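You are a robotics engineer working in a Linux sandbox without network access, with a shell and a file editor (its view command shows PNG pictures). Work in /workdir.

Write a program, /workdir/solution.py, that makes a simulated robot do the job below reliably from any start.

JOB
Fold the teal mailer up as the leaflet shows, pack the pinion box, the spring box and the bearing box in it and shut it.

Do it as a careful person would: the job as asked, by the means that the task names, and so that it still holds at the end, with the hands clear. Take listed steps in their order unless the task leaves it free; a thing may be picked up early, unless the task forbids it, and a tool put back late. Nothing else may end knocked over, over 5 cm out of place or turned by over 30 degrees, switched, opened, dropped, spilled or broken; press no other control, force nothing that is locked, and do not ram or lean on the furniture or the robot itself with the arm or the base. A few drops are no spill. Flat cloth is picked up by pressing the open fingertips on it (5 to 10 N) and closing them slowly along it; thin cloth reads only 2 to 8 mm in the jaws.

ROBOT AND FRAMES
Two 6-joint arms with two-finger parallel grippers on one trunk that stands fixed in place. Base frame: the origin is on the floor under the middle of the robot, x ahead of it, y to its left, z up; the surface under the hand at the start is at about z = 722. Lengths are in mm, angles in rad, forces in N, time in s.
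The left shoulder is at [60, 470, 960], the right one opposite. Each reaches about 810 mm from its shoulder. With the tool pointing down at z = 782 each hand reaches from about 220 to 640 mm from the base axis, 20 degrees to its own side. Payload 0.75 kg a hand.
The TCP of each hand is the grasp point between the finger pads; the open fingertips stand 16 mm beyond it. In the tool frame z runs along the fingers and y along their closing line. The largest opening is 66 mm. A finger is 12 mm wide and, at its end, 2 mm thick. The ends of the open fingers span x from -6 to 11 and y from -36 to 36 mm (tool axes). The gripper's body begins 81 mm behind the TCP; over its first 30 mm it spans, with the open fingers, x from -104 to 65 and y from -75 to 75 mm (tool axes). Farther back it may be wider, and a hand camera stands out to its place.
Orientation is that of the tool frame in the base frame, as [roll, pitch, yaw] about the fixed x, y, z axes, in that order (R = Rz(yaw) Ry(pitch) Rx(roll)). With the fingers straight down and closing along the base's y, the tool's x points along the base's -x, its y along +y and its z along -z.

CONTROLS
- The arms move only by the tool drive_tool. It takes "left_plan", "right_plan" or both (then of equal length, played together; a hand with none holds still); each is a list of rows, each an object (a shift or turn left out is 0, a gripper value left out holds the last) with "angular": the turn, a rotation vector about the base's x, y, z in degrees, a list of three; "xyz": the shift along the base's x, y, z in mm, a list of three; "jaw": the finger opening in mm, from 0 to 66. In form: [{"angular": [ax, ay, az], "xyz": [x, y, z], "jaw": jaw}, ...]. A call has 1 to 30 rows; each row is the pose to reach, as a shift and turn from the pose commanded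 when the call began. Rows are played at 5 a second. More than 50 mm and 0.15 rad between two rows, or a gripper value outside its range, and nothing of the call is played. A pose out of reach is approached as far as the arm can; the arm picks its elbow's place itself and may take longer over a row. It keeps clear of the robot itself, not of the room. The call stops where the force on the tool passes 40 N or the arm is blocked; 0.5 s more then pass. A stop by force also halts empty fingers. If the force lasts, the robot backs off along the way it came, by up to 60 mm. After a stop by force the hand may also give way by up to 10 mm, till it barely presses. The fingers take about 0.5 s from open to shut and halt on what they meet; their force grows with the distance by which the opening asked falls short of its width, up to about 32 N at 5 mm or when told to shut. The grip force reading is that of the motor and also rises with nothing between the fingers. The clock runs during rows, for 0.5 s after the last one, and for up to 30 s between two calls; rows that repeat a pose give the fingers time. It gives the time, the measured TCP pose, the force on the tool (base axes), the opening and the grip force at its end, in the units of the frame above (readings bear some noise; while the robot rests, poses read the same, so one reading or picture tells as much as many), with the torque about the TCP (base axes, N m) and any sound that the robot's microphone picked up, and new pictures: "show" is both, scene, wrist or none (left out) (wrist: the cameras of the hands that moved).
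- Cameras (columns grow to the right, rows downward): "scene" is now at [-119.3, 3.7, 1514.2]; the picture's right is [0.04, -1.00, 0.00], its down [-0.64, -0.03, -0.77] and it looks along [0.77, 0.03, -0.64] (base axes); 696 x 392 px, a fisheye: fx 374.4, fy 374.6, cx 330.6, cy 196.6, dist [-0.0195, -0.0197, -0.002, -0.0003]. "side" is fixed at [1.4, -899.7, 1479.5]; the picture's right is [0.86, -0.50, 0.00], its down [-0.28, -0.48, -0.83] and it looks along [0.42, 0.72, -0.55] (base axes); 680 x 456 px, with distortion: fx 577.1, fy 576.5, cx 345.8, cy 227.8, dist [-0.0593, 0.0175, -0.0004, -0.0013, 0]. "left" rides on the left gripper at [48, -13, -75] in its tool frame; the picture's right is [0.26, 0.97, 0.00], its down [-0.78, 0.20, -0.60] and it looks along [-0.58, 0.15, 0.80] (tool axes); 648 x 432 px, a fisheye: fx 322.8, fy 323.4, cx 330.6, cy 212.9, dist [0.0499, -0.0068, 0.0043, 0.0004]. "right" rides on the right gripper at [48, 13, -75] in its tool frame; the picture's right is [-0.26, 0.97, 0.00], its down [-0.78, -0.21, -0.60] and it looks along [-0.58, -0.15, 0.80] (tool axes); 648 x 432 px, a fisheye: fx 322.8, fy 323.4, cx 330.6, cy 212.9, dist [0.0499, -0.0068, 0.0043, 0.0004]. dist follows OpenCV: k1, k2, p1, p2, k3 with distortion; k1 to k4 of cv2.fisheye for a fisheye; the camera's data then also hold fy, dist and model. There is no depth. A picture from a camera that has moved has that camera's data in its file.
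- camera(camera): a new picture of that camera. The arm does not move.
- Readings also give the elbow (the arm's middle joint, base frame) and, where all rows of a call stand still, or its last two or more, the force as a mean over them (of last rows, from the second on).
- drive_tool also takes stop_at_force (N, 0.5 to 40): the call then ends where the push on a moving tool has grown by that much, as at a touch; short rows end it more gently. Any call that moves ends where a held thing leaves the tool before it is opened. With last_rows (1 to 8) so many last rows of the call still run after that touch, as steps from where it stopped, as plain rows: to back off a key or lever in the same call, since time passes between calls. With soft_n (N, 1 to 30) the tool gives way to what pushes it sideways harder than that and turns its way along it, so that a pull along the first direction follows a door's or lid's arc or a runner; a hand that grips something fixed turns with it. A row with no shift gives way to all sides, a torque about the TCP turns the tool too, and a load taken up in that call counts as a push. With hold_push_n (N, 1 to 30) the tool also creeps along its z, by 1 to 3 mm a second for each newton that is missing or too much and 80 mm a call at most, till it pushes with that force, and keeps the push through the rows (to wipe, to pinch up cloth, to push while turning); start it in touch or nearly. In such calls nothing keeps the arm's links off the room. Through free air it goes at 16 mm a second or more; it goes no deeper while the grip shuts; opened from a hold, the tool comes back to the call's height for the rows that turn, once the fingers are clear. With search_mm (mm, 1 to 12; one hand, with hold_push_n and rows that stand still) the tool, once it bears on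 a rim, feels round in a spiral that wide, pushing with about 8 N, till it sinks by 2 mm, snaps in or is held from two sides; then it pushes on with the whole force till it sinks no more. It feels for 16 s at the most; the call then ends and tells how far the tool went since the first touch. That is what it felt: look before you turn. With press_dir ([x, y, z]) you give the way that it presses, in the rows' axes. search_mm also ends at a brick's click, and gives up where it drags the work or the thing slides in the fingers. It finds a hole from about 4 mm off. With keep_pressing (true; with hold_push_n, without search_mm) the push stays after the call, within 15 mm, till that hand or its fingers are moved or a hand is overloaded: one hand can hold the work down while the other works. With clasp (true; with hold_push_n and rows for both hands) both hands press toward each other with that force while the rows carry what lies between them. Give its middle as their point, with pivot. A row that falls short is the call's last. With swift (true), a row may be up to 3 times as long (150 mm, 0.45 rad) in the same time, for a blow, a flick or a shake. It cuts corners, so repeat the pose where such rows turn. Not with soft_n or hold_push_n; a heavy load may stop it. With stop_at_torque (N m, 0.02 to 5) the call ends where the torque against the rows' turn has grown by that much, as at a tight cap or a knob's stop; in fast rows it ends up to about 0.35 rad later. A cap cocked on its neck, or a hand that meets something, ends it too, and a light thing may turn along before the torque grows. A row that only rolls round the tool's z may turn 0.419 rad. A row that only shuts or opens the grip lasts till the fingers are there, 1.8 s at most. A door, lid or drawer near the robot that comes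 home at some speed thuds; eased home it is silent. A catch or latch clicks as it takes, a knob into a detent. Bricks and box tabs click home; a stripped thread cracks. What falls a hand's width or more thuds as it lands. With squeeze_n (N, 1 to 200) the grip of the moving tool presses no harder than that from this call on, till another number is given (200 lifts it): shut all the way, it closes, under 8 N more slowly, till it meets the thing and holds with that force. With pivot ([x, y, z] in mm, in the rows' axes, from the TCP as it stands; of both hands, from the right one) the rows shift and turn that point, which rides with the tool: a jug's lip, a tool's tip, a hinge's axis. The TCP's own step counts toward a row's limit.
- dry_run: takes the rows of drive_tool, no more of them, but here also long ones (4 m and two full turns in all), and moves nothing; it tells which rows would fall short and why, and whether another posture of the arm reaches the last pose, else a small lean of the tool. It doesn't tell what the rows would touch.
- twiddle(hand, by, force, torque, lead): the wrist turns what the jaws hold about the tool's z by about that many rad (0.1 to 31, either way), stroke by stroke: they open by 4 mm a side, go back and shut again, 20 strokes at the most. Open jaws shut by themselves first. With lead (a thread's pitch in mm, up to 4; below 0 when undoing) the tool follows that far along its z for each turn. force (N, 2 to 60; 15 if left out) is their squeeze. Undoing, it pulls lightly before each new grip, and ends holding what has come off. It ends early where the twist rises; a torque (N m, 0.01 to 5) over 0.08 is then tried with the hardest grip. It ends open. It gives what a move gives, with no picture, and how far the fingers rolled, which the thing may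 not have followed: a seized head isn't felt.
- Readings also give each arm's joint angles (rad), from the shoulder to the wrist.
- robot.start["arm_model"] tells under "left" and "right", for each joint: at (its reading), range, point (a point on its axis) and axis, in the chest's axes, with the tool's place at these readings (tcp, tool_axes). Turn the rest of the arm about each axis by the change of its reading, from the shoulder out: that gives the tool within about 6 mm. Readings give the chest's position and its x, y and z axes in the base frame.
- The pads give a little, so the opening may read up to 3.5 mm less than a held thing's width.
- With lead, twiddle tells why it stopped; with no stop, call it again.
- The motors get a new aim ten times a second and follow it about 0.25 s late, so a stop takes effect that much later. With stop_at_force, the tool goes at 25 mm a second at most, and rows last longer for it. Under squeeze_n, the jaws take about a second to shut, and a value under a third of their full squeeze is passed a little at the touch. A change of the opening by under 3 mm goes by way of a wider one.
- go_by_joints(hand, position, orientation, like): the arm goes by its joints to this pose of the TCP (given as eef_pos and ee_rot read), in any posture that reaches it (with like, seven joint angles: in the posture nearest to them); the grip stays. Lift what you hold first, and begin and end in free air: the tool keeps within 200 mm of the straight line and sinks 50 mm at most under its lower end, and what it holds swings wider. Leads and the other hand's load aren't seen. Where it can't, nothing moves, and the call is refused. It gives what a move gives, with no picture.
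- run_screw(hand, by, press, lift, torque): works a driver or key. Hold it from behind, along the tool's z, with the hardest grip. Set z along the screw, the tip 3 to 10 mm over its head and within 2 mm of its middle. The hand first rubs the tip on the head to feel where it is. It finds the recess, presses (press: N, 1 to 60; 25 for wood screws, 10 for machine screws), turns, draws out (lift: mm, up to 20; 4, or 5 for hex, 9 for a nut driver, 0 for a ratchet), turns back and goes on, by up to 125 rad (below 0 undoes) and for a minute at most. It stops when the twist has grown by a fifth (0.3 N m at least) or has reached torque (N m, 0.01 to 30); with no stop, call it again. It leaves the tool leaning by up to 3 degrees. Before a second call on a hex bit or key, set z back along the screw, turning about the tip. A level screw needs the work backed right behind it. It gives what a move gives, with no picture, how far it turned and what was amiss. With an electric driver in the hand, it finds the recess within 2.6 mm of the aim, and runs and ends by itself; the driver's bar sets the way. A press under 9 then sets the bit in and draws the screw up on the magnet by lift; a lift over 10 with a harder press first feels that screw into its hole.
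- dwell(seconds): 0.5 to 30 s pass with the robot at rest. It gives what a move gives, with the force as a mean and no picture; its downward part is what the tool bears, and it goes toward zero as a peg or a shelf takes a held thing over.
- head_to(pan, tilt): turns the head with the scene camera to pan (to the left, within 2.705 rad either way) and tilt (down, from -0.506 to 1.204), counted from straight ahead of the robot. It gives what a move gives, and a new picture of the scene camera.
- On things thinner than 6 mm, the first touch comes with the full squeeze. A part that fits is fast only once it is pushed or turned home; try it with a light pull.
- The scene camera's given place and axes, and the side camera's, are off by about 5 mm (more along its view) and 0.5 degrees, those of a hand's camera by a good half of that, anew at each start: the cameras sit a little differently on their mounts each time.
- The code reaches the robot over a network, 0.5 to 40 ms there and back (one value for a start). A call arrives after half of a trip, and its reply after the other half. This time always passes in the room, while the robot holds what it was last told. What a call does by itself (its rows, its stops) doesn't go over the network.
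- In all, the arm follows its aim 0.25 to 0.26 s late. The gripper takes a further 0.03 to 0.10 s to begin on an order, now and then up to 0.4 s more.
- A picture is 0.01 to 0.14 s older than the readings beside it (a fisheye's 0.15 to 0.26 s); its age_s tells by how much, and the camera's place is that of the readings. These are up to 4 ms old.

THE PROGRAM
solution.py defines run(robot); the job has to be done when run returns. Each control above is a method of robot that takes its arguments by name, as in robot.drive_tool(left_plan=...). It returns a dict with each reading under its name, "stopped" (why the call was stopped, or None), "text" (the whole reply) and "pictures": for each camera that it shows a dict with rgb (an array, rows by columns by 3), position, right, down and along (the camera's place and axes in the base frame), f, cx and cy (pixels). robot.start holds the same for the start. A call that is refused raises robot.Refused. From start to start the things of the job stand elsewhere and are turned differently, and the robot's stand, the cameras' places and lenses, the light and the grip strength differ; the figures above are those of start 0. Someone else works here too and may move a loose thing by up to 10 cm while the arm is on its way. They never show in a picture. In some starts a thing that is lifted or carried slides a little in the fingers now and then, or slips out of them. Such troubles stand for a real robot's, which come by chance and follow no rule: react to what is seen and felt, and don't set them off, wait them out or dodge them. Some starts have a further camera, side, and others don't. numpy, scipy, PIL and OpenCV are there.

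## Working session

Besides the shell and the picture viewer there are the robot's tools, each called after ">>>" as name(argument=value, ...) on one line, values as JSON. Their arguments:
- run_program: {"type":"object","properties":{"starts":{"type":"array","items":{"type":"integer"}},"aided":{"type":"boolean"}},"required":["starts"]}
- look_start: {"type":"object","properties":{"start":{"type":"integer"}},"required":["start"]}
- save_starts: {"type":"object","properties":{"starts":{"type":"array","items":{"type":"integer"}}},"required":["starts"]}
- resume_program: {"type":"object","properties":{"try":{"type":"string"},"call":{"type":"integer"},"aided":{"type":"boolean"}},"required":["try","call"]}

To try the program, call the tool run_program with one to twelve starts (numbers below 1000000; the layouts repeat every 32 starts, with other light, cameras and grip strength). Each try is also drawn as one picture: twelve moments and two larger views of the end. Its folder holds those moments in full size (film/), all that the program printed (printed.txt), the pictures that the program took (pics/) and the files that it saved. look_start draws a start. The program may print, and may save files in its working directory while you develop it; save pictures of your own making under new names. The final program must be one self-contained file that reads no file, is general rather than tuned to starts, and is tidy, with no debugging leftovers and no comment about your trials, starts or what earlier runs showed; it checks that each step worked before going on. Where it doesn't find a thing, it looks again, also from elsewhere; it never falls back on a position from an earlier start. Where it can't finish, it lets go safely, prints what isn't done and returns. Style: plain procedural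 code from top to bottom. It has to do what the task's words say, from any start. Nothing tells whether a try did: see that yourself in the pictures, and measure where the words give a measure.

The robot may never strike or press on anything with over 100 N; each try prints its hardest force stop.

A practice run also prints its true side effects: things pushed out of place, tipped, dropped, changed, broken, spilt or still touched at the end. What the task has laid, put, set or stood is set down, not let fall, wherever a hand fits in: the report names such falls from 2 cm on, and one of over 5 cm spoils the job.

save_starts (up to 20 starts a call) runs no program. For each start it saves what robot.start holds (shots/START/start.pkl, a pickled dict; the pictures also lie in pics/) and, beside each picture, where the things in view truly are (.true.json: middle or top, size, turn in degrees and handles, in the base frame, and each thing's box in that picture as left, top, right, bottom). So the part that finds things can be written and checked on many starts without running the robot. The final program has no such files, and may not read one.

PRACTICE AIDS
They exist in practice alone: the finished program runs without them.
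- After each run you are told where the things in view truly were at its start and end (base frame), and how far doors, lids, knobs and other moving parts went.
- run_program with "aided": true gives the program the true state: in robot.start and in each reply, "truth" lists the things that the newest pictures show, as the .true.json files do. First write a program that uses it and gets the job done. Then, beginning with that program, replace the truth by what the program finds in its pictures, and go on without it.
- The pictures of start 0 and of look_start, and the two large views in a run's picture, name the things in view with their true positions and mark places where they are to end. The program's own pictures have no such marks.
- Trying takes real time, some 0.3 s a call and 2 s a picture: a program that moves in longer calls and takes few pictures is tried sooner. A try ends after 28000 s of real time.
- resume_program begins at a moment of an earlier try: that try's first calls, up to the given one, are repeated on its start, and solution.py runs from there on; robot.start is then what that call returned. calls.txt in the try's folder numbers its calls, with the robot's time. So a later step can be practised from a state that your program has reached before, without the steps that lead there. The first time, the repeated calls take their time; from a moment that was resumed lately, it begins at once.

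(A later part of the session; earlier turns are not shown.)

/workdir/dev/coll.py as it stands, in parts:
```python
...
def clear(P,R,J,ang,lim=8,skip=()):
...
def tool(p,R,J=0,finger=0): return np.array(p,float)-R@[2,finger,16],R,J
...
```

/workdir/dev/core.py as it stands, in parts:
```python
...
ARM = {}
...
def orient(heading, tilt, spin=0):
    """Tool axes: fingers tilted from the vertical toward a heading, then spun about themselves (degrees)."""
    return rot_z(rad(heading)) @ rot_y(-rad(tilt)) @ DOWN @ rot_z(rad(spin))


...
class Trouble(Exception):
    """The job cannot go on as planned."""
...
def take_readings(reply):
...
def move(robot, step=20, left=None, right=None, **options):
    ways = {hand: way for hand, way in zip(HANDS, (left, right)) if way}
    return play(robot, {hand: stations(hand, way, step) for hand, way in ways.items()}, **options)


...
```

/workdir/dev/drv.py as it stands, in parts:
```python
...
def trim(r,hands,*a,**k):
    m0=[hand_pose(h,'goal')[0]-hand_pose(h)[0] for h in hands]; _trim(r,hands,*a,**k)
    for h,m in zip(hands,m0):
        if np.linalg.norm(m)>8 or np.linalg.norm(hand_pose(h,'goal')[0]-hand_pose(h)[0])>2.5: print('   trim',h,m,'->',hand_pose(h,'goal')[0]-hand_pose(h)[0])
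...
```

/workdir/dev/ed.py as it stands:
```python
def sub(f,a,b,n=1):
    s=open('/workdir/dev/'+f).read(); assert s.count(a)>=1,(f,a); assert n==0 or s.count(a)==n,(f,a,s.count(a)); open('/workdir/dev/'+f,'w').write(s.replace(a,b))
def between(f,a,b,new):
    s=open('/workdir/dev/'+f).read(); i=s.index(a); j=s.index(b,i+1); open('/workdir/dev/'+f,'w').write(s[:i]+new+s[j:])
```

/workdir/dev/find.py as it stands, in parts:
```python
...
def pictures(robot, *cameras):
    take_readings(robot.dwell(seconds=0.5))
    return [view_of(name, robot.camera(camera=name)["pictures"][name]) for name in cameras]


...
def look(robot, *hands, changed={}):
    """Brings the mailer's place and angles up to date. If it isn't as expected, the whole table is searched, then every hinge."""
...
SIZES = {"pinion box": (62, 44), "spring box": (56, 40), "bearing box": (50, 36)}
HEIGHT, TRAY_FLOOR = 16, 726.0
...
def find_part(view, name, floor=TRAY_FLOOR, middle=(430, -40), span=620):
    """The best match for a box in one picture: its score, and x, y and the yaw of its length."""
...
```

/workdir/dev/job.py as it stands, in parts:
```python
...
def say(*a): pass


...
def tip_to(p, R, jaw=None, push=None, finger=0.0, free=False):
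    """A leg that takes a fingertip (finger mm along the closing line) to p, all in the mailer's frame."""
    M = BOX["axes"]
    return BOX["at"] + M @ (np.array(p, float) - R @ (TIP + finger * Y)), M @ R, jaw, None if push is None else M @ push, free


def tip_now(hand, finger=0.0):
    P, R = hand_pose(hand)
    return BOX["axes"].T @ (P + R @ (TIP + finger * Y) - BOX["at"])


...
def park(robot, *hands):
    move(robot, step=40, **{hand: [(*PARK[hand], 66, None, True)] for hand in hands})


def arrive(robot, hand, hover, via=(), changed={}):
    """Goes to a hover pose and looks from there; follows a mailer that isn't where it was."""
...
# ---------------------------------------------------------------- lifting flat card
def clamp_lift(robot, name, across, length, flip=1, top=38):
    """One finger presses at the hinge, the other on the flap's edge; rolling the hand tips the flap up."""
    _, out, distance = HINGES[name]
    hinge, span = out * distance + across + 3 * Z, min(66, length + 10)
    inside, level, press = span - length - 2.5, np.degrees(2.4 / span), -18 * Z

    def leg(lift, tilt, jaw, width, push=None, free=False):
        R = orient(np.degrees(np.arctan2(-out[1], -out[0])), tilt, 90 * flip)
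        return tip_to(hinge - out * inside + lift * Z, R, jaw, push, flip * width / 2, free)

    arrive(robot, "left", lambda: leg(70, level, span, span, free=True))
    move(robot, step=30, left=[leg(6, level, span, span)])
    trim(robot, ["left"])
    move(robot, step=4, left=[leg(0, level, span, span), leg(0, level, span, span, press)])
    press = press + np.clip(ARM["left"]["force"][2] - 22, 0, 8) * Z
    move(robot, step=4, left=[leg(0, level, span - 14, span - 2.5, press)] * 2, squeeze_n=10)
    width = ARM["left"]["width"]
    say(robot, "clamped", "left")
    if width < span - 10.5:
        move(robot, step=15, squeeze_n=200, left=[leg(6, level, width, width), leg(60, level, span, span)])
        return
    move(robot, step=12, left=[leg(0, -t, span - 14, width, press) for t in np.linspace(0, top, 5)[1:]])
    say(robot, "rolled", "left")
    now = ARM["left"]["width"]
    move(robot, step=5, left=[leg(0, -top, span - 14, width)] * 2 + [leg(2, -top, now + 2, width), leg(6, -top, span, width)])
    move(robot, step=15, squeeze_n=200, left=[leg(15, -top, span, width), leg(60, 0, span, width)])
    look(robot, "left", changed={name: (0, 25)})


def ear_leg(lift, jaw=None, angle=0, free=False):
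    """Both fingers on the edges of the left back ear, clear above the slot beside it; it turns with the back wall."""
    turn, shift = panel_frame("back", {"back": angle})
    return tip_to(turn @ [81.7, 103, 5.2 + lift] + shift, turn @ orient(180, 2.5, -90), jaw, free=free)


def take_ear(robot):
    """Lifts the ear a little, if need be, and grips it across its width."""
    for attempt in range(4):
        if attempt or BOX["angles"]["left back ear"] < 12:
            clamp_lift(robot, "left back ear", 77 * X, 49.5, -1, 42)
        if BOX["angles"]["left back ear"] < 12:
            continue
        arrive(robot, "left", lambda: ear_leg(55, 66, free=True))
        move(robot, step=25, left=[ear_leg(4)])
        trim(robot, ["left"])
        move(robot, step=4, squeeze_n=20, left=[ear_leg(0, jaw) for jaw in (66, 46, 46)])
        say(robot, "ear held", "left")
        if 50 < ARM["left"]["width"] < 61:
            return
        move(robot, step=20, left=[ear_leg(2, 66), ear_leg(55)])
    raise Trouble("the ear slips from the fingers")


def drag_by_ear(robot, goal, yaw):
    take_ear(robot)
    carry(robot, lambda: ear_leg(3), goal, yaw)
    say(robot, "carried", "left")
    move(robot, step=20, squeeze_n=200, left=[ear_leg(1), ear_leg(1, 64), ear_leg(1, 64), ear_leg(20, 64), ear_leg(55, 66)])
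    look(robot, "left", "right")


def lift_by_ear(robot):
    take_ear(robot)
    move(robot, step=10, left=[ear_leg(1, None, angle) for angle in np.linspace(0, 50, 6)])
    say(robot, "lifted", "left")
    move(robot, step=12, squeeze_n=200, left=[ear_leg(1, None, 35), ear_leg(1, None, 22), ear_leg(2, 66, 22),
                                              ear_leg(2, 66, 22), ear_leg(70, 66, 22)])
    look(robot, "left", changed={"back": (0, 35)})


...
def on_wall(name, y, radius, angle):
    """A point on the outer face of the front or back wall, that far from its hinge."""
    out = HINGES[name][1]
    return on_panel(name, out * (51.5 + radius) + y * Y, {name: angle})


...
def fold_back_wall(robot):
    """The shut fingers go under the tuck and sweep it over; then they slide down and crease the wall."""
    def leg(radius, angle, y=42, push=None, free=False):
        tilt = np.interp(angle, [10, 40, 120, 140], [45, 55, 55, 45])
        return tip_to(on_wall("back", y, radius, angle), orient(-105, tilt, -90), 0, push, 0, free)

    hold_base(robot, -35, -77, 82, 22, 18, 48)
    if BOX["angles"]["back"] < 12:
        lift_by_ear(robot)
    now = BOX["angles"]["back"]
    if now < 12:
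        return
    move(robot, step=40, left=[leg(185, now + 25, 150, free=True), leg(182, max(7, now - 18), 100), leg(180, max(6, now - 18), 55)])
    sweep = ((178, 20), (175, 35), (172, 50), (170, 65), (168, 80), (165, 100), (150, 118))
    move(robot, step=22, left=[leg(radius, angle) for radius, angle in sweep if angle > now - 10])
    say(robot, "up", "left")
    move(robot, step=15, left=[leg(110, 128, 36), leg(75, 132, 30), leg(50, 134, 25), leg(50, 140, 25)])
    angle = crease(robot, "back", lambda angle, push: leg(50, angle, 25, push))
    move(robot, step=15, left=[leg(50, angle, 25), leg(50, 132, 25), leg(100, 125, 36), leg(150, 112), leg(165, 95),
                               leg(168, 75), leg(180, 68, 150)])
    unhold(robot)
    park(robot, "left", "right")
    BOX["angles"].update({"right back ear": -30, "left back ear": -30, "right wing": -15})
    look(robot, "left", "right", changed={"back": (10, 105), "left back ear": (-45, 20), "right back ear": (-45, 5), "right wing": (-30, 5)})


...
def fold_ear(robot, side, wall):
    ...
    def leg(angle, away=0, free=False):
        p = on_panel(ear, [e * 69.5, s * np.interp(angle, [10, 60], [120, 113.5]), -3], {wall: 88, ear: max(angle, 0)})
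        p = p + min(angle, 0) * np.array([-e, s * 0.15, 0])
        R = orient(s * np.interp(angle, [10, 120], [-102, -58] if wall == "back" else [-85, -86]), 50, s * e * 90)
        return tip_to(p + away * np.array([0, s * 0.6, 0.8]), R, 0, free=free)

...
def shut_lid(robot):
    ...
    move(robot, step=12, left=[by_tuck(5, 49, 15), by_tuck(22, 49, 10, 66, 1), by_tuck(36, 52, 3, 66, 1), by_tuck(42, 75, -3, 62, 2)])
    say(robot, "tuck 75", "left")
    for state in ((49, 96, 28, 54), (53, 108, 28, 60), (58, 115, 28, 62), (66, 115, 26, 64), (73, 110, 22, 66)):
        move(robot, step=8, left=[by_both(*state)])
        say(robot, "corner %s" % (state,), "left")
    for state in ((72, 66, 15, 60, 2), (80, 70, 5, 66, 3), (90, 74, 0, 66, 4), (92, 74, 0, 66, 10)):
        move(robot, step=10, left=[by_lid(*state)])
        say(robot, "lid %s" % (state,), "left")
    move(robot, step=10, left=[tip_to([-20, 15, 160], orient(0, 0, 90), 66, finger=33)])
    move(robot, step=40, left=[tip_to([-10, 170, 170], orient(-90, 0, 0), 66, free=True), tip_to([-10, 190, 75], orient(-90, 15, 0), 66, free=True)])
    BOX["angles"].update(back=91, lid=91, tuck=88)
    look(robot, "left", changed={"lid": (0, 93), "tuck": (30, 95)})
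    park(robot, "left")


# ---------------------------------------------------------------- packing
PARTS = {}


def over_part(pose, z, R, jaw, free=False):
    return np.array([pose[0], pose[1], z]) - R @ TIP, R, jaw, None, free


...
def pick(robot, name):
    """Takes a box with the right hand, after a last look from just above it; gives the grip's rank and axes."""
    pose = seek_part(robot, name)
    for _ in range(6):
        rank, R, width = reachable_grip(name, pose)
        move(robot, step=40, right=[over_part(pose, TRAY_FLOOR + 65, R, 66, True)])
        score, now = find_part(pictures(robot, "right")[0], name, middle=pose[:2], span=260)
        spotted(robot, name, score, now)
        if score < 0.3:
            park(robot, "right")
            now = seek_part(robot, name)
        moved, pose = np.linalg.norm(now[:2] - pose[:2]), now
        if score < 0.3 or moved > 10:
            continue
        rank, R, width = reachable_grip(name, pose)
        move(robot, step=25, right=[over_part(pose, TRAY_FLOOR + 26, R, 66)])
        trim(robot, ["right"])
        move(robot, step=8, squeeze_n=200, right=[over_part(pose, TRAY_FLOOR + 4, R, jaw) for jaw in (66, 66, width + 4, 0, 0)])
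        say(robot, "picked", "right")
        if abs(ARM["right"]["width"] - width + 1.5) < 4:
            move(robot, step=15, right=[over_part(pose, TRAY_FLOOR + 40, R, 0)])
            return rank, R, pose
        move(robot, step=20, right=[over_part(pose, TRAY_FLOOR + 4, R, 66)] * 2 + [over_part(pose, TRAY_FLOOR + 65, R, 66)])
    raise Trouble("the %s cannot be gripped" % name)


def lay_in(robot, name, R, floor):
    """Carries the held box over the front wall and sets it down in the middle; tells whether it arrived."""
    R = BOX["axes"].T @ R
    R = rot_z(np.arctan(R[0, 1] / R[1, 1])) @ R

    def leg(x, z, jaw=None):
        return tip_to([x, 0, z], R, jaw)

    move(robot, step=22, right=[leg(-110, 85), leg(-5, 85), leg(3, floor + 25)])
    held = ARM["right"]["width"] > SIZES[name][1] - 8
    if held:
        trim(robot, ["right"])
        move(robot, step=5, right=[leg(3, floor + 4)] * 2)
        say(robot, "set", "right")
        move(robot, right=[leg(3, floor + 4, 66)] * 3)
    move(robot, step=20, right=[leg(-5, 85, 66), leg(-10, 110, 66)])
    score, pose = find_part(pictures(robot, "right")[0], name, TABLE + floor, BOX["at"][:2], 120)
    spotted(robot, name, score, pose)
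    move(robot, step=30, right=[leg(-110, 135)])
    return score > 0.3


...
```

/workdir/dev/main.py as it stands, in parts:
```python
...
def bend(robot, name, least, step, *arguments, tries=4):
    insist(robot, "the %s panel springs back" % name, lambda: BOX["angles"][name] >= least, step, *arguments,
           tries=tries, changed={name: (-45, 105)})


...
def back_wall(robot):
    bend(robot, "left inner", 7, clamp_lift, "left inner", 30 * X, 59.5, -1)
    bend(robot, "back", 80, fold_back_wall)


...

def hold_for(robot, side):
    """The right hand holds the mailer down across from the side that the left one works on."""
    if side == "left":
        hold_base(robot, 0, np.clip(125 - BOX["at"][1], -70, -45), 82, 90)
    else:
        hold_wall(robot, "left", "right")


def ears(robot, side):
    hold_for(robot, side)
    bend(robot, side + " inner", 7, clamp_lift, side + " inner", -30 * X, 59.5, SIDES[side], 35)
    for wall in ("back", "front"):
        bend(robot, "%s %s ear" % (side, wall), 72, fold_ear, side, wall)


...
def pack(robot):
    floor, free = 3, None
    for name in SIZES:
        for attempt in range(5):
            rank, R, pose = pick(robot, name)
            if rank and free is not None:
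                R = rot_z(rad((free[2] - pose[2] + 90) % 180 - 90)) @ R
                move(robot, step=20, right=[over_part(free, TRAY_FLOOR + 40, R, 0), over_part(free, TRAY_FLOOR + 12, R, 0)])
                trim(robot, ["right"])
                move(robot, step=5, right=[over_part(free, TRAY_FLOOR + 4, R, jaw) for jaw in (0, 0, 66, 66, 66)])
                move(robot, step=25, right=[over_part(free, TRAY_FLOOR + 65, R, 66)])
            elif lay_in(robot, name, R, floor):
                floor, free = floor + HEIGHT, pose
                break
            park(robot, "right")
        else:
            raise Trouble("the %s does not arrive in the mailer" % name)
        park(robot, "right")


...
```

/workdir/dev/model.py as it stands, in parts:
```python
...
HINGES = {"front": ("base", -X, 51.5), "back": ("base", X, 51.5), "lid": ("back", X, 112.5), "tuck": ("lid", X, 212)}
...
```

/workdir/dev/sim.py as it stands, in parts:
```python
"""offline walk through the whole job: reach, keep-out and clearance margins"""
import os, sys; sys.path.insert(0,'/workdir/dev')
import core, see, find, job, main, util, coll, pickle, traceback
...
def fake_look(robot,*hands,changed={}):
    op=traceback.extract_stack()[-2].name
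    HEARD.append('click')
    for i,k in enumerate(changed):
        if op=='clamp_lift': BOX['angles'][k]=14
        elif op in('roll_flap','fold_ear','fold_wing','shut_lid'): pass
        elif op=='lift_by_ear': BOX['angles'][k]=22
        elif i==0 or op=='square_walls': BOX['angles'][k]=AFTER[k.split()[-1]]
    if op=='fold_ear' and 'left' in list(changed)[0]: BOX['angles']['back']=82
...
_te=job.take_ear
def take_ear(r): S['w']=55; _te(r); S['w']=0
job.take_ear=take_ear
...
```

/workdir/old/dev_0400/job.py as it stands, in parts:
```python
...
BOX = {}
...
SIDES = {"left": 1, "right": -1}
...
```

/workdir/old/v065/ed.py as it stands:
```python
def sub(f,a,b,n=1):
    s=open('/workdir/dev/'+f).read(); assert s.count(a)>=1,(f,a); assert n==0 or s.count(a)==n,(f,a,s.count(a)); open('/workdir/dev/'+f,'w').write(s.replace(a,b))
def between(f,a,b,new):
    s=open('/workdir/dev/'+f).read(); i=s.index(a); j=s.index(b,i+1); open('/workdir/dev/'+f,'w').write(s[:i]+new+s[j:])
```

```bash
cd /workdir; python3 - <<'E'
import sys; sys.path.insert(0,'/workdir/dev')
from ed import *
sub('job.py','def clamp_lift(robot, name, across, length, flip=1, top=38):','def clamp_lift(robot, name, across, length, flip, top):')
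sub('job.py','''    inside, level, press = span - length - 2.5, np.degrees(2.4 / span), -18 * Z
''','''    inside, level, press = span - length - 2.5, np.degrees(2.4 / span), -18 * Z
    top -= np.clip(BOX["angles"][name] - 2, 0, 15)
''')
sub('job.py','turn @ [81.7, 103, 5.2 + lift] + shift','turn @ [81.7, 103, 5.6 + lift] + shift')
between('job.py','def take_ear','def drag_by_ear','''def take_ear(robot):
    """Lifts the ear a little, if need be, and grips it across its width."""
    for least in (13, 15, 18, 20, 20):
        if BOX["angles"]["left back ear"] < least:
            clamp_lift(robot, "left back ear", 77 * X, 49.5, -1, 42)
        if BOX["angles"]["left back ear"] < 13:
            continue
        arrive(robot, "left", lambda: ear_leg(55, 66, free=True))
        for lift in (4, 0):
            move(robot, step=25, left=[ear_leg(lift)])
            trim(robot, ["left"], 1.5)
        move(robot, step=4, squeeze_n=20, left=[ear_leg(0, jaw) for jaw in (66, 46, 46)])
        say(robot, "ear held", "left")
        if 50 < ARM["left"]["width"] < 61:
            return
        move(robot, step=20, left=[ear_leg(2, 66), ear_leg(55)])
        look(robot, "left", changed={"left back ear": (0, 35)})
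    raise Trouble("the ear slips from the fingers")


''')
sub('job.py','''def lift_by_ear(robot):
    take_ear(robot)''','''def lift_by_ear(robot):
    """Raises the back wall a little by its ear, then presses that ear flat, since a bent one would prop the wall up."""
    def over_ear(z):
        return tip_to([62, 116, z], orient(180, 2.5, -90), 0)

    take_ear(robot)''')
sub('job.py','''ear_leg(2, 66, 22), ear_leg(70, 66, 22)])
    look(robot, "left", changed={"back": (0, 35)})''','''ear_leg(2, 66, 22), ear_leg(35, 66, 22)])
    move(robot, step=12, left=[over_ear(45), over_ear(45), over_ear(5), over_ear(5)])
    say(robot, "ear flat", "left")
    move(robot, step=25, left=[over_ear(40), ear_leg(70, 66, 22)])
    look(robot, "left", changed={"back": (0, 35), "left back ear": (0, 30)})''')
sub('job.py','(168, 80), (165, 100), (150, 118))','(168, 80), (160, 96), (138, 108), (120, 118))')
sub('job.py','left=[leg(110, 128, 36), leg(75, 132, 30)','left=[leg(100, 128, 36), leg(75, 132, 30)')
sub('job.py','[e * 69.5, s * np.interp','[e * 72.5, s * np.interp')
sub('main.py','bend(robot, "left inner", 7, clamp_lift, "left inner", 30 * X, 59.5, -1)','bend(robot, "left inner", 6, clamp_lift, "left inner", 30 * X, 59.5, -1, 32)')
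sub('main.py','bend(robot, side + " inner", 7, clamp_lift, side + " inner", -30 * X, 59.5, SIDES[side], 35)','bend(robot, side + " inner", 6, clamp_lift, side + " inner", -22 * X, 59.5, SIDES[side], 31)')
sub('main.py','''    hold_for(robot, side)
    bend(robot, side + " outer", 25''','''    if BOX["angles"][side + " top"] + BOX["angles"][side + " inner"] > 85:
        raise Trouble("the side flap is curled too far to be rolled")
    hold_for(robot, side)
    bend(robot, side + " outer", 25''')
sub('job.py','''    move(robot, step=10, left=[tip_to([-20, 15, 160]''','''    take_readings(robot.dwell(seconds=20))
    move(robot, step=10, left=[tip_to([-20, 15, 160]''')
# packing
sub('job.py','''gives the grip's rank and axes."""''','''
    Gives the grip's rank and axes, how high the fingertips are over the box's bottom, and where it lay."""''')
sub('job.py','just above it; \n','just above it.\n')
sub('job.py','''            move(robot, step=15, right=[over_part(pose, TRAY_FLOOR + 40, R, 0)])
            return rank, R, pose''','''            depth = np.clip(tip_now("right")[2] + TABLE - TRAY_FLOOR, 3, 9)
            move(robot, step=15, right=[over_part(pose, TRAY_FLOOR + 40, R, 0)])
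            return rank, R, depth, pose''')
sub('job.py','def lay_in(robot, name, R, floor):','def lay_in(robot, name, R, depth, floor):')
between('job.py','    move(robot, step=22, right=[leg(-110, 85)','    score, pose = find_part(pictures(robot, "right")[0], name, TABLE','''    move(robot, step=22, right=[leg(-110, 76 + depth), leg(-5, 76 + depth), leg(3, floor + depth + 12)])
    width = ARM["right"]["width"]
    if width > SIZES[name][1] - 8:
        trim(robot, ["right"])
        move(robot, step=5, right=[leg(3, floor + depth + 0.5)] * 2)
        say(robot, "set", "right")
        move(robot, right=[leg(3, floor + depth + 0.5, width + 8)] * 3 + [leg(3, floor + depth + 6, width + 16)])
    move(robot, step=20, right=[leg(1, floor + 30, 66), leg(-5, 85, 66), leg(-10, 110, 66)])
''')
sub('main.py','rank, R, pose = pick(robot, name)','rank, R, depth, pose = pick(robot, name)')
sub('main.py','over_part(free, TRAY_FLOOR + 4, R, jaw)','over_part(free, TRAY_FLOOR + depth, R, jaw)')
sub('main.py','elif lay_in(robot, name, R, floor):','elif lay_in(robot, name, R, depth, floor):')
sub('main.py','''            raise Trouble("the %s does not arrive in the mailer" % name)
        park(robot, "right")''','''            raise Trouble("the %s does not arrive in the mailer" % name)
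        park(robot, "right")
        look(robot, "left")''')
sub('job.py','PARTS = {}\n\n\n','')
sub('sim.py',"elif op=='lift_by_ear': BOX['angles'][k]=22","elif op=='lift_by_ear': BOX['angles'][k]=18 if i==0 else 10")
sub('sim.py',"if op=='clamp_lift': BOX['angles'][k]=14","if op=='clamp_lift': BOX['angles'][k]=20 if 'ear' in k else 12")
E
python3 dev/sim.py "[9]" 0 15 p | cut -c1-500; python3 - <<'E'
import sys; sys.path.insert(0,'/workdir/dev')
from main import *; import coll
for radius,angle in ((168,80),(160,96),(149,102),(138,108),(120,118),(150,118),(100,128),(110,128)):
    tilt = np.interp(angle, [10, 40, 120, 140], [45, 55, 55, 45])
    A={k:0. for k in HINGES}; A['back']=angle-5; A['lid']=8
    print(radius,angle,coll.fmt({k:v for k,v in coll.clear(*coll.tool(on_wall('back',42,radius,angle),orient(-105,tilt,-90)),A,15).items() if k[0][:3] not in('tip','fin')}))
E
python3 -c "
from PIL import Image; im=Image.open('/workdir/dev/blank.png'); print(im.size)"
```

```text
9 [7, 5] 2 press_down.r.tip/base=-1 press_down.r.tip/right outer=-1 press_down.r.fin/right outer=3 lift_by_ear.l.deck=12 
  4 clamp_lift.l.body/tuck=-32 clamp_lift.l.arm/tuck=-40 clamp_lift.l.rail/lid=-5 clamp_lift.l.arm/lid=-10 clamp_lift.l.rail/back=3 clamp_lift.l.body/lid=-10 press_down.r.tip/base=-1 
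  5 press_down.r.d405/right wing=-1 press_down.r.cam/right front ear=-1 press_down.r.tip/base=-1 fold_ear.l.cam/left wing=-0 
  6 raise_flap.l.shirt=-17 roll_flap.l.rail/left inner=-18 unhold.r.d405/right wing=-0 
  8 press_down.r.cam/left wing=2 press_down.r.fin/left outer=1 press_down.r.tip/left top=3 press_down.r.fin/left top=1 press_down.r.tip/left inner=3 press_down.r.fin/left inner=1 
  9 raise_flap.l.shirt=-23 roll_flap.l.rail/right inner=-18 unhold.r.cam/left wing=3 
  12 turn_round.l.deck=14 
  13 press_down.l.cam/left wing=2 press_down.l.fin/left outer=1 press_down.l.tip/left top=3 press_down.l.fin/left top=1 press_down.l.tip/left inner=3 press_down.l.fin/left inner=1 unhold.l.cam/left wing=3 
  14 press_down.r.tip/right outer=-1 press_down.r.tip/right top=-1 
  15 shut_lid.l.rail/tuck=-23 shut_lid.l.cam/tuck=-20
168 80 
160 96 
149 102 
138 108 
120 118 
150 118 
100 128 cam/left wing=14
110 128 
(1760, 1580)
```

View /workdir/dev/blank.png

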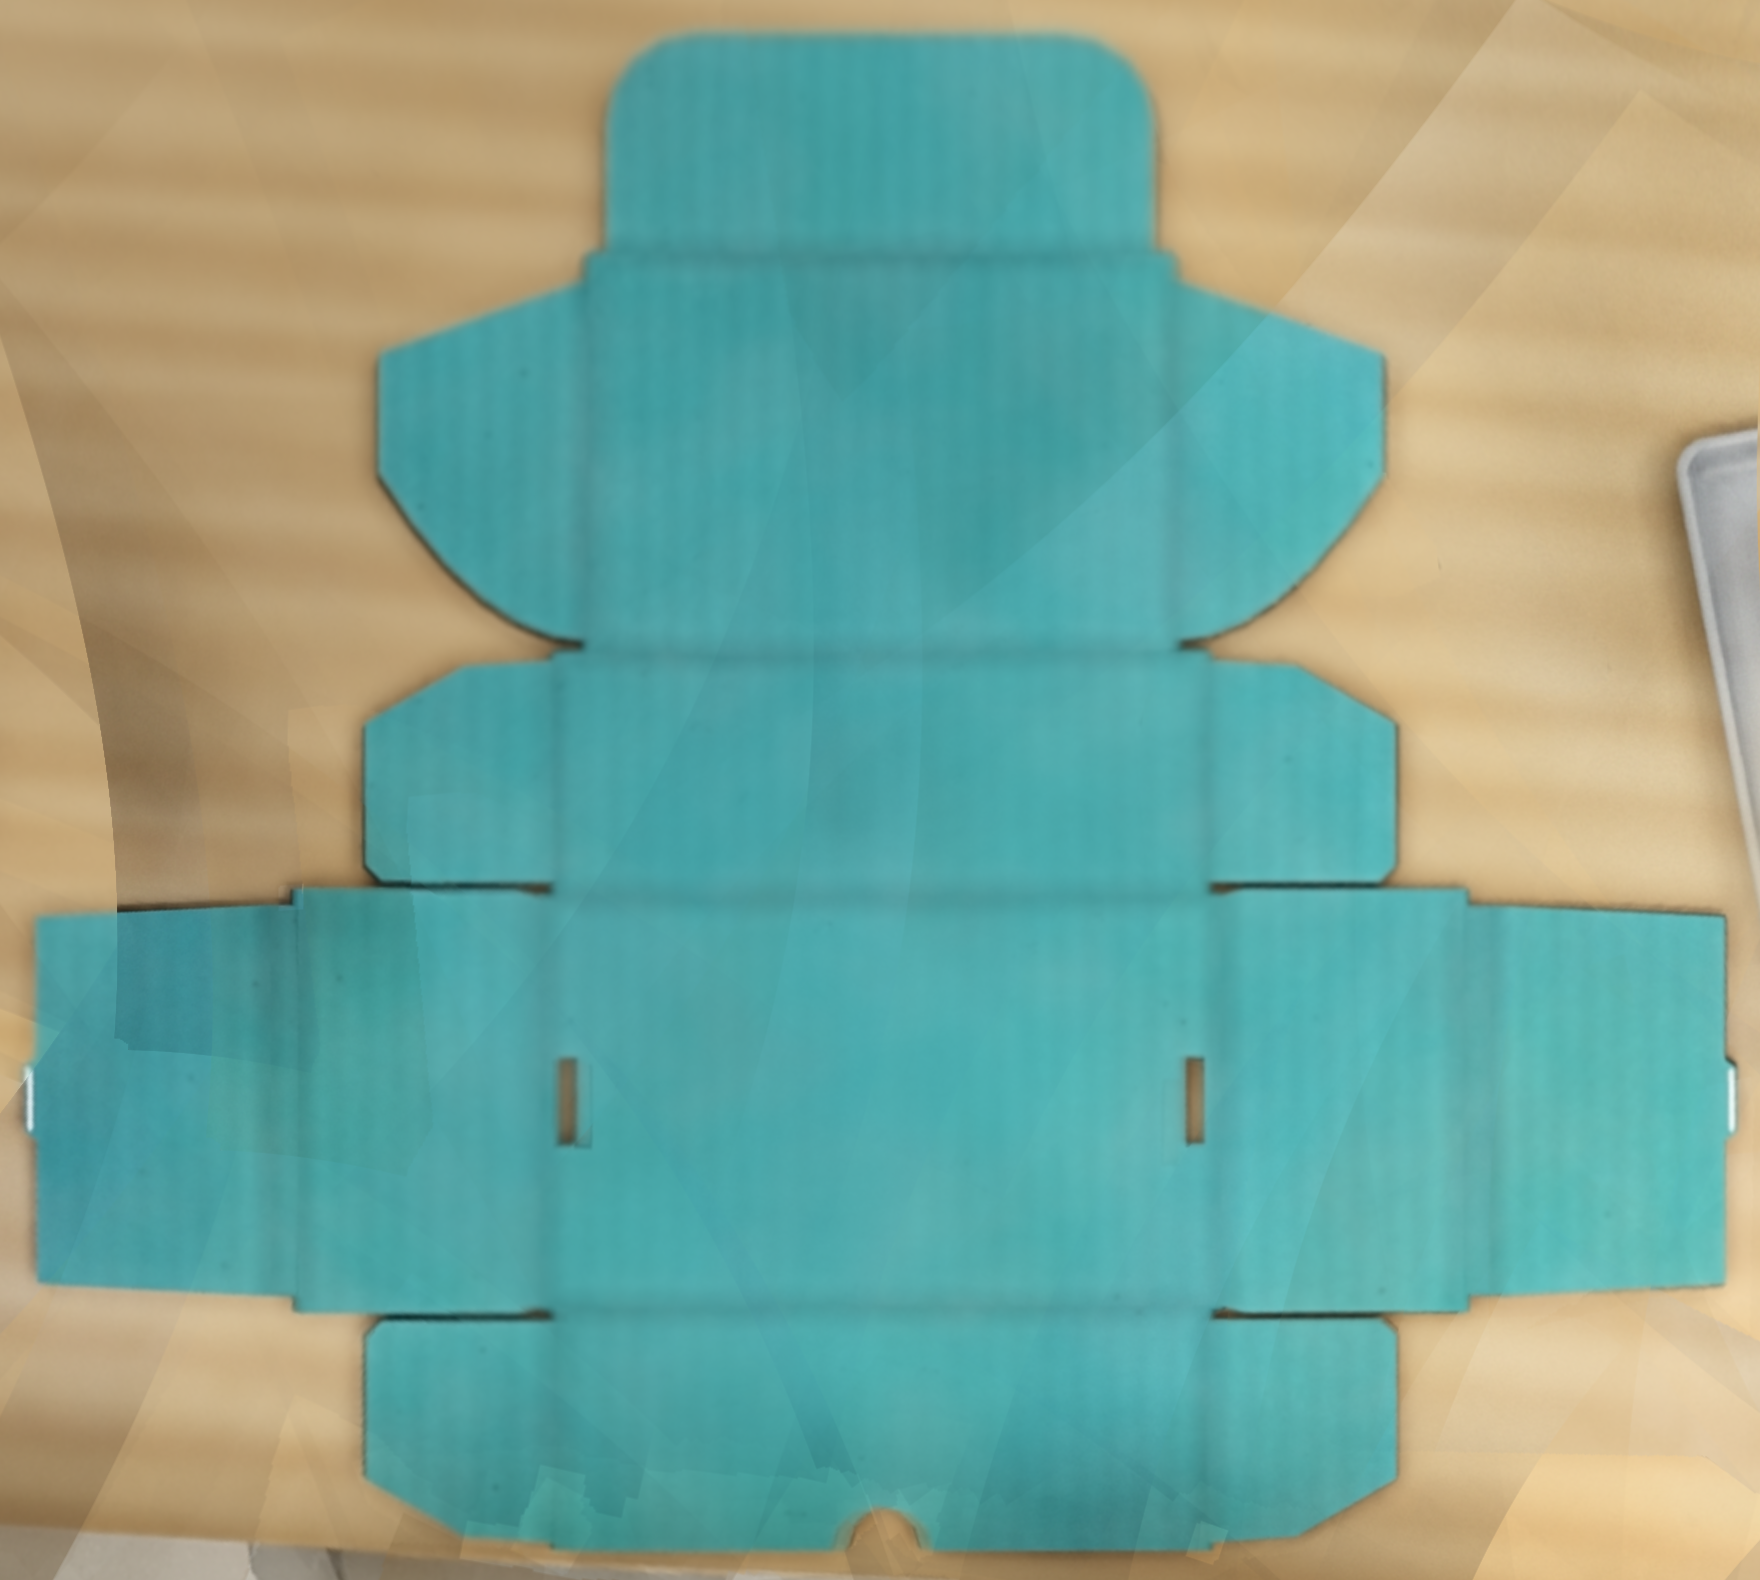

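```bash
cd /workdir; wc -l dev/*.py; cat dev/drv.py; cat dev/main.py
```

```text
     0 dev/calposes.py
    49 dev/coll.py
   229 dev/core.py
   224 dev/core_old.py
    94 dev/drv.py
   109 dev/dv.py
     4 dev/ed.py
   115 dev/find.py
    49 dev/flat.py
    21 dev/fr.py
   585 dev/job.py
    36 dev/kin.py
   102 dev/lib.py
    18 dev/lid_ok.py
   176 dev/main.py
    25 dev/model.py
    17 dev/mont.py
    39 dev/off.py
   276 dev/see.py
    79 dev/sim.py
    30 dev/util.py
    29 dev/vt.py
    16 dev/vtest.py
  2322 total
"""dev driver: runs main.STEPS with logging, marks, truth comparison"""
import pickle, os, time, traceback
import core, see, find, job, main
from main import *
np.set_printoptions(suppress=True,precision=1,linewidth=200)
G={'n':0,'true':{},'gauge':np.zeros(3),'pics':{}}; OPT={'override':False}
NAMES={'front wall':'front','back wall':'back','lid':'lid','tuck flap':'tuck'}
for sd in SIDES: NAMES.update({sd+' front ear':sd+' front ear',sd+' back ear':sd+' back ear',sd+' lid wing':sd+' wing',sd+' outer wall':sd+' outer',sd+' wall top':sd+' top',sd+' inner wall':sd+' inner'})
def short(n): return ''.join(w[0] for w in n.split()).upper() if ' ' in n else n
def absorb(r):
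    fresh={}
    for t in r.get('truth',[]) or []:
        k=t['name'].replace('teal mailer ','')
        if 'now' in t and k in NAMES: fresh[NAMES[k]]=t['now']
        elif t['name']=='teal mailer': fresh['pose']=np.array([*t['centre'][:2],t['yaw']+90.]); fresh['tilt']=t['tilt']
        elif t['name'] in SIZES: fresh[t['name']]=(t['centre'],t['yaw'],t['tilt'])
    G['true'].update(fresh); G['fresh']=fresh; G.setdefault('stamp',{}).update({k:G['n'] for k in fresh})
class Spy:
    def __init__(s,robot): s.rb=robot; s.start=robot.start; s.last=robot.start; s.Refused=robot.Refused
    def __getattr__(s,k):
        def f(**kw):
            r=getattr(s.rb,k)(**kw); G['n']+=1; s.last=r; absorb(r); G['clock']=r.get('clock',G.get('clock'))
            for c,p in (r.get('pictures') or {}).items(): p['call']=G['n']
            open('texts.txt','a').write('#### %d %s\n%s\n'%(G['n'],k,r['text'].split('truth')[0][:2500]))
            for l in r['text'].split('\n'):
                if k not in('camera','head_to') and l and not l.startswith(('left_','right_','clock','chest','head pan','truth','left joints','right joints','stops so')): print('   NOTE',G['n'],l[:170])
            return r
        return f
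def pose_error():
    e=np.r_[BOX['at'][:2],BOX['yaw']]-G['true']['pose']-G['gauge']; e[2]=(e[2]+180)%360-180; return e
def moved():
    T=G['true']; L=G.setdefault('said',{}); out=[]
    for k in HINGES:
        if k in T and abs(T[k]-L.get(k,0))>=3: out.append('%s=%.0f'%(short(k),T[k])); L[k]=T[k]
    return ' '.join(out)
def say(r,t,h='right'):
    e=''
    if 'pose' in G.get('fresh',{}):
        e=-pose_error(); e[:2]=BOX['axes'][:2,:2].T@e[:2]; e='box(%.0f,%.0f,%.0f)'%tuple(e)+(' tilt%d'%G['true']['tilt'] if G['true']['tilt']>1 else '')
    print('  ',G['n'],t,np.round(tip_now(h)).astype(int),'F',np.round(BOX['axes'].T@ARM[h]['force']).astype(int),'j%.0f'%ARM[h]['width'],moved(),e,flush=True)
def slim(views): return [{k:(np.zeros(6) if k=='wobble' else v) for k,v in w.items() if k not in('colour','hidden','votes')} for w in views]
def seen(r,views,before,changed,share):
    T={k:v for k,v in G['true'].items() if G['stamp'][k]>=G['n']-len(views)}
    if 'pose' in G['true'] and 'side' in r.start['pictures'] and any(k not in T for k in [*changed,'pose']):
        r.camera(camera='side'); T.update(G['fresh'])
    A=BOX['angles']; o='  %d look %s (%.0f,%.0f,%.0f) s%.2f'%(G['n'],''.join(v['name'][0] for v in views),*BOX['at'][:2],BOX['yaw'],share)
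    pickle.dump(dict(views=slim(views),before=before,changed=changed,true=dict(T),old=dict(G['true']),gauge=G['gauge'],arm=ARM,head=HEAD,latched=LATCHED,hold=BOX.get('hold'),after=(BOX['at'],BOX['yaw'],A)),open('look%03d.pkl'%G['n'],'wb'))
    if 'pose' not in T: print(o,' '.join('%s=%.0f'%(short(k),A[k]) for k in A if k in changed or abs(A[k]-before[2][k])>5),flush=True); return
    e=pose_error(); bad={k:A[k]-T[k] for k in HINGES if k in T and k not in LATCHED and abs(A[k]-T[k])>5}
    print(o,'err',e,' '.join('%s=%.0f/%.0f'%(short(k),A[k],T.get(k,np.nan)) for k in A if k in changed or k in bad),'|',moved(),flush=True)
    if OPT['override']:
        if np.linalg.norm(e[:2])>6 or abs(e[2])>3: print('   OVERRIDE pose'); set_frame(BOX['at'][:2]-e[:2],BOX['yaw']-e[2])
        for k in HINGES:
            if k in T and k not in LATCHED and (k in bad or k in changed): A[k]=T[k]
def spotted(r,name,score,pose):
    T=G['true'].get(name); print('  %d spotted %s %.2f'%(G['n'],name,score),pose,T)
def calibrated(r,views,share):
    pickle.dump(dict(views=slim(views),true=dict(G['true']),start={k:v for k,v in r.start.items() if k!='pictures'}),open('calib.pkl','wb'))
    if 'pose' in G['true']: G['gauge']=np.zeros(3); G['gauge']=pose_error()
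    print('  calibrated',len(views),share,BOX['at'],'%.1f'%BOX['yaw'],'gauge',G['gauge'])
    for h in HANDS: print('   ',h,np.degrees(ARM[h]['offset']),ARM[h]['mount']*[1,1,1,57,57,57])
_trim=core.trim
def trim(r,hands,*a,**k):
    m0=[hand_pose(h,'goal')[0]-hand_pose(h)[0] for h in hands]; _trim(r,hands,*a,**k)
    for h,m in zip(hands,m0):
        if np.linalg.norm(m)>8 or np.linalg.norm(hand_pose(h,'goal')[0]-hand_pose(h)[0])>2.5: print('   trim',h,m,'->',hand_pose(h,'goal')[0]-hand_pose(h)[0])
for m in (find,job,main):
    for k in ('say','seen','spotted','calibrated','trim'): setattr(m,k,globals()[k])
STATE=dict(ARM=ARM,BOX=BOX,HEAD=HEAD,ROOM=ROOM,LATCHED=LATCHED,G=G)
def mark(name): pickle.dump(STATE,open('%s.pkl'%name,'wb')); print('MARK',name,'call',G['n'],'t=%.0f'%(G.get('clock') or 0),flush=True)
def restore(path):
    for k,v in pickle.load(open('/workdir/runs/%s.pkl'%path,'rb')).items(): STATE[k].clear(); STATE[k].update(v)
    for h in HANDS: ARM[h].setdefault('lag',LAG.copy())
def drive(robot,first=0,last=99,resume=None,override=False):
    import sys; out=sys.stdout; sys.stdout=open('log.txt','w')
    r=Spy(robot); OPT['override']=override; t0=time.time()
    if resume: restore(resume)
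    else: begin(r); absorb(robot.start)
    for i,(what,step,*args) in list(enumerate(main.STEPS))[first:last+1]:
        print('==',i,what,flush=True)
        try: step(r,*args)
        except Exception as e:
            print('TROUBLE',repr(e),'at',' < '.join('%s:%d'%(f.name,f.lineno) for f in traceback.extract_tb(e.__traceback__)[::-1][:6])); r.camera(camera='scene'); print(moved()); break
        mark('m%d'%i)
    sys.stdout.close(); sys.stdout=out; L=open('log.txt').read().split('\n')
    print('\n'.join([l[:110] for l in L if l.startswith(('Trying','TROUBLE'))][-4:]+[l for l in L if l.startswith('MARK')][-1:]))
    print('real %.0f s, cpu %.0f s'%(time.time()-t0,time.process_time())); return r
def from_look(robot,run,mark_name,n,after=True):
    """state at a look of an earlier run (resume_program at that call)"""
    restore('%s/%s'%(run,mark_name)); L=pickle.load(open('/workdir/runs/%s/look%03d.pkl'%(run,n),'rb'))
    for h in HANDS: ARM[h].clear(); ARM[h].update({'lag':LAG.copy(),**L['arm'][h]})
    set_frame(L['after'][0],L['after'][1]); BOX['angles'].update(L['after'][2]); LATCHED.update(L['latched']); G['n']=n; G['true'].update(L['old']); G['said']=dict(G['true'])
    if 'hold' in L and L['hold']: BOX['hold']=L['hold']
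    return Spy(robot)
from job import *

# ---------------------------------------------------------------- the steps
VIEWPOINTS = {"left": ((0, 60, -90, 0, 0), (60, 0, 0, 0, 0), (30, 60, -90, 42, 90), (30, 30, 90, 0, 0),
                       (-20, 0, 0, 15, 90), (60, 60, -100, 42, -90), (40, 0, 180, 0, 0)),
              "right": ((0, -30, 75, 10, 0), (30, -60, 85, 42, 90), (60, -60, 10, 0, 0), (30, -140, 90, 18, 180),
                        (30, -60, 90, 42, -90), (0, -120, 0, 10, -90))}


def find_blank(robot):
    for pan, tilt in ((0.1, 0.95), (0.5, 0.85), (-0.4, 0.85), (0.1, 0.6)):
        robot.head_to(pan=pan, tilt=tilt)
        scene = pictures(robot, "scene")[0]
        set_frame((400, 120), 0)
        if search_mailer(scene, np.arange(-180, 180, 6)) > 0.55:
            fit([scene], {"place": [10, 10, 5], "scene": CALIBRATION["scene"]})
            return scene
    raise Trouble("the blank is not to be seen")


def look_round(robot, hand):
    """Pictures of the blank from one hand in several postures."""
    views = []
    for dx, dy, *way in VIEWPOINTS[hand]:
        R = orient(*way)
        spot = np.clip(BOX["at"], [340, 100 if hand == "left" else 0, 0], [365, 200 if hand == "left" else 120, 999]) + [dx, dy, 0]
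        P = spot - R @ ([48, 0, -75] + 250 * np.array([-0.6, 0, 0.8]))
        try:
            move(robot, step=45, **{hand: [(P + max(0, 300 - P[0]) * X, R, 66, None, True)]})
        except Trouble:
            continue
        views += pictures(robot, hand)
    ARM[hand]["mount"][:3] = find_fingers(views)
    park(robot, hand)
    return views


def survey(robot):
    """Finds the blank, measures the errors of arms and cameras on its outline, and notes where the tray is."""
    park(robot, "left", "right")
    for _ in range(3):
        scene = find_blank(robot)
        views = look_round(robot, "left") + look_round(robot, "right")
        if np.mean(np.abs(pictures(robot, "scene")[0]["votes"] - scene["votes"])[scene["votes"] > 0] > 1) < 0.06:
            break
    share = fit(views + [scene], CALIBRATION, (25, 15, 8, 5, 3, 2, 2)).sum(1)
    calibrated(robot, views + [scene], share)
    places = np.array([seek_part(robot, name)[:2] for name in SIZES])
    slope, level = np.polyfit(places[:, 0], places[:, 1], 1)
    ends = places[:, 0].mean() + np.array([-230, -135, 125, 220])
    ROOM["tray"] = ends, slope * ends + level + 50 * np.hypot(1, slope) - [95, 0, 0, 95]
    ROOM["far"] = max(596, max((BOX["axes"] @ [*corner, 0])[0] for name in PANELS for corner in OUTLINES[name]) + BOX["at"][0])


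def calibrated(*a): pass


def insist(robot, complaint, done, step, *arguments, tries=3, changed={}):
    """Repeats a step till the pictures show that it has worked."""
    for _ in range(tries):
        if done():
            return
        try:
            step(robot, *arguments)
        except Trouble as trouble:
            print("Trying again:", trouble)
            back_off(robot)
            look(robot, "left", changed=changed)
    if not done():
        raise Trouble(complaint)


def bend(robot, name, least, step, *arguments, tries=4):
    insist(robot, "the %s panel springs back" % name, lambda: BOX["angles"][name] >= least, step, *arguments,
           tries=tries, changed={name: (-45, 105)})


def lay_out(robot):
    insist(robot, "the blank does not follow", lambda: lies_at((330, 85), 20), drag_by_ear, (330, 85), 20)


def back_wall(robot):
    bend(robot, "left inner", 6, clamp_lift, "left inner", 30 * X, 59.5, -1, 32)
    bend(robot, "back", 80, fold_back_wall)


def move_up(robot):
    insist(robot, "the mailer does not follow", lambda: lies_at((393, 85), 1, 17), drag_by_tuck, (389, 85), 1)


def front_wall(robot):
    bend(robot, "front", 7, clamp_lift, "front", 30 * Y, 61, 1, 35)
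    bend(robot, "front", 78, fold_front_wall)
    unhold(robot)


def hold_for(robot, side):
    """The right hand holds the mailer down across from the side that the left one works on."""
    if side == "left":
        hold_base(robot, 0, np.clip(125 - BOX["at"][1], -70, -45), 82, 90)
    else:
        hold_wall(robot, "left", "right")


def ears(robot, side):
    hold_for(robot, side)
    bend(robot, side + " inner", 6, clamp_lift, side + " inner", -22 * X, 59.5, SIDES[side], 31)
    for wall in ("back", "front"):
        bend(robot, "%s %s ear" % (side, wall), 72, fold_ear, side, wall)


def latch(robot, side):
    if BOX["angles"][side + " top"] + BOX["angles"][side + " inner"] > 85:
        raise Trouble("the side flap is curled too far to be rolled")
    hold_for(robot, side)
    bend(robot, side + " outer", 25, raise_flap, side)
    if side == "left":
        square_walls(robot)
    roll_flap(robot, side)


def side_wall(robot, side):
    insist(robot, "the side wall does not latch", lambda: side + " inner" in LATCHED, latch, side, changed={side + " outer": (0, 95)})
    unhold(robot)
    park(robot, "right")


def turn(robot, side, goal, yaw, middle):
    insist(robot, "the mailer does not turn", lambda: lies_at(goal, yaw, 20, 8), turn_round, side, goal, yaw, middle)


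def pack(robot):
    floor, free = 3, None
    for name in SIZES:
        for attempt in range(5):
            rank, R, depth, pose = pick(robot, name)
            if rank and free is not None:
                R = rot_z(rad((free[2] - pose[2] + 90) % 180 - 90)) @ R
                move(robot, step=20, right=[over_part(free, TRAY_FLOOR + 40, R, 0), over_part(free, TRAY_FLOOR + 12, R, 0)])
                trim(robot, ["right"])
                move(robot, step=5, right=[over_part(free, TRAY_FLOOR + depth, R, jaw) for jaw in (0, 0, 66, 66, 66)])
                move(robot, step=25, right=[over_part(free, TRAY_FLOOR + 65, R, 66)])
            elif lay_in(robot, name, R, depth, floor):
                floor, free = floor + HEIGHT, pose
                break
            park(robot, "right")
        else:
            raise Trouble("the %s does not arrive in the mailer" % name)
        park(robot, "right")
        look(robot, "left")


def wing(robot, side):
    other = "left" if side == "right" else "right"
    hold_wall(robot, other, other, -10, 81, 60, 24) if side == "left" else hold_wall(robot, other, other)
    bend(robot, side + " wing", 87, fold_wing, side)
    if side == "right":
        unhold(robot)
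        park(robot, "left")


def close(robot):
    bend(robot, "tuck", 30, bend_tuck)
    insist(robot, "the lid does not stay shut", lambda: BOX["angles"]["lid"] > 85 and BOX["angles"]["tuck"] > 80, shut_lid, tries=1)
    unhold(robot)
    park(robot, "right")


STEPS = (("finding the blank and the boxes", survey), ("laying the blank out", lay_out), ("the back wall", back_wall),
         ("moving the mailer up", move_up), ("the front wall", front_wall),
         ("the left ears", ears, "left"), ("the left wall", side_wall, "left"),
         ("turning the mailer round", turn, "left", (384, 115), 177, (368, 147)),
         ("the right ears", ears, "right"), ("the right wall", side_wall, "right"),
         ("turning it toward the tray", turn, "right", (362, 85), 90, (375, 100)), ("packing the boxes", pack),
         ("turning it back", turn, "left", (387, 100), 0, (375, 95)),
         ("the right wing", wing, "right"), ("the left wing", wing, "left"), ("shutting the lid", close))
```

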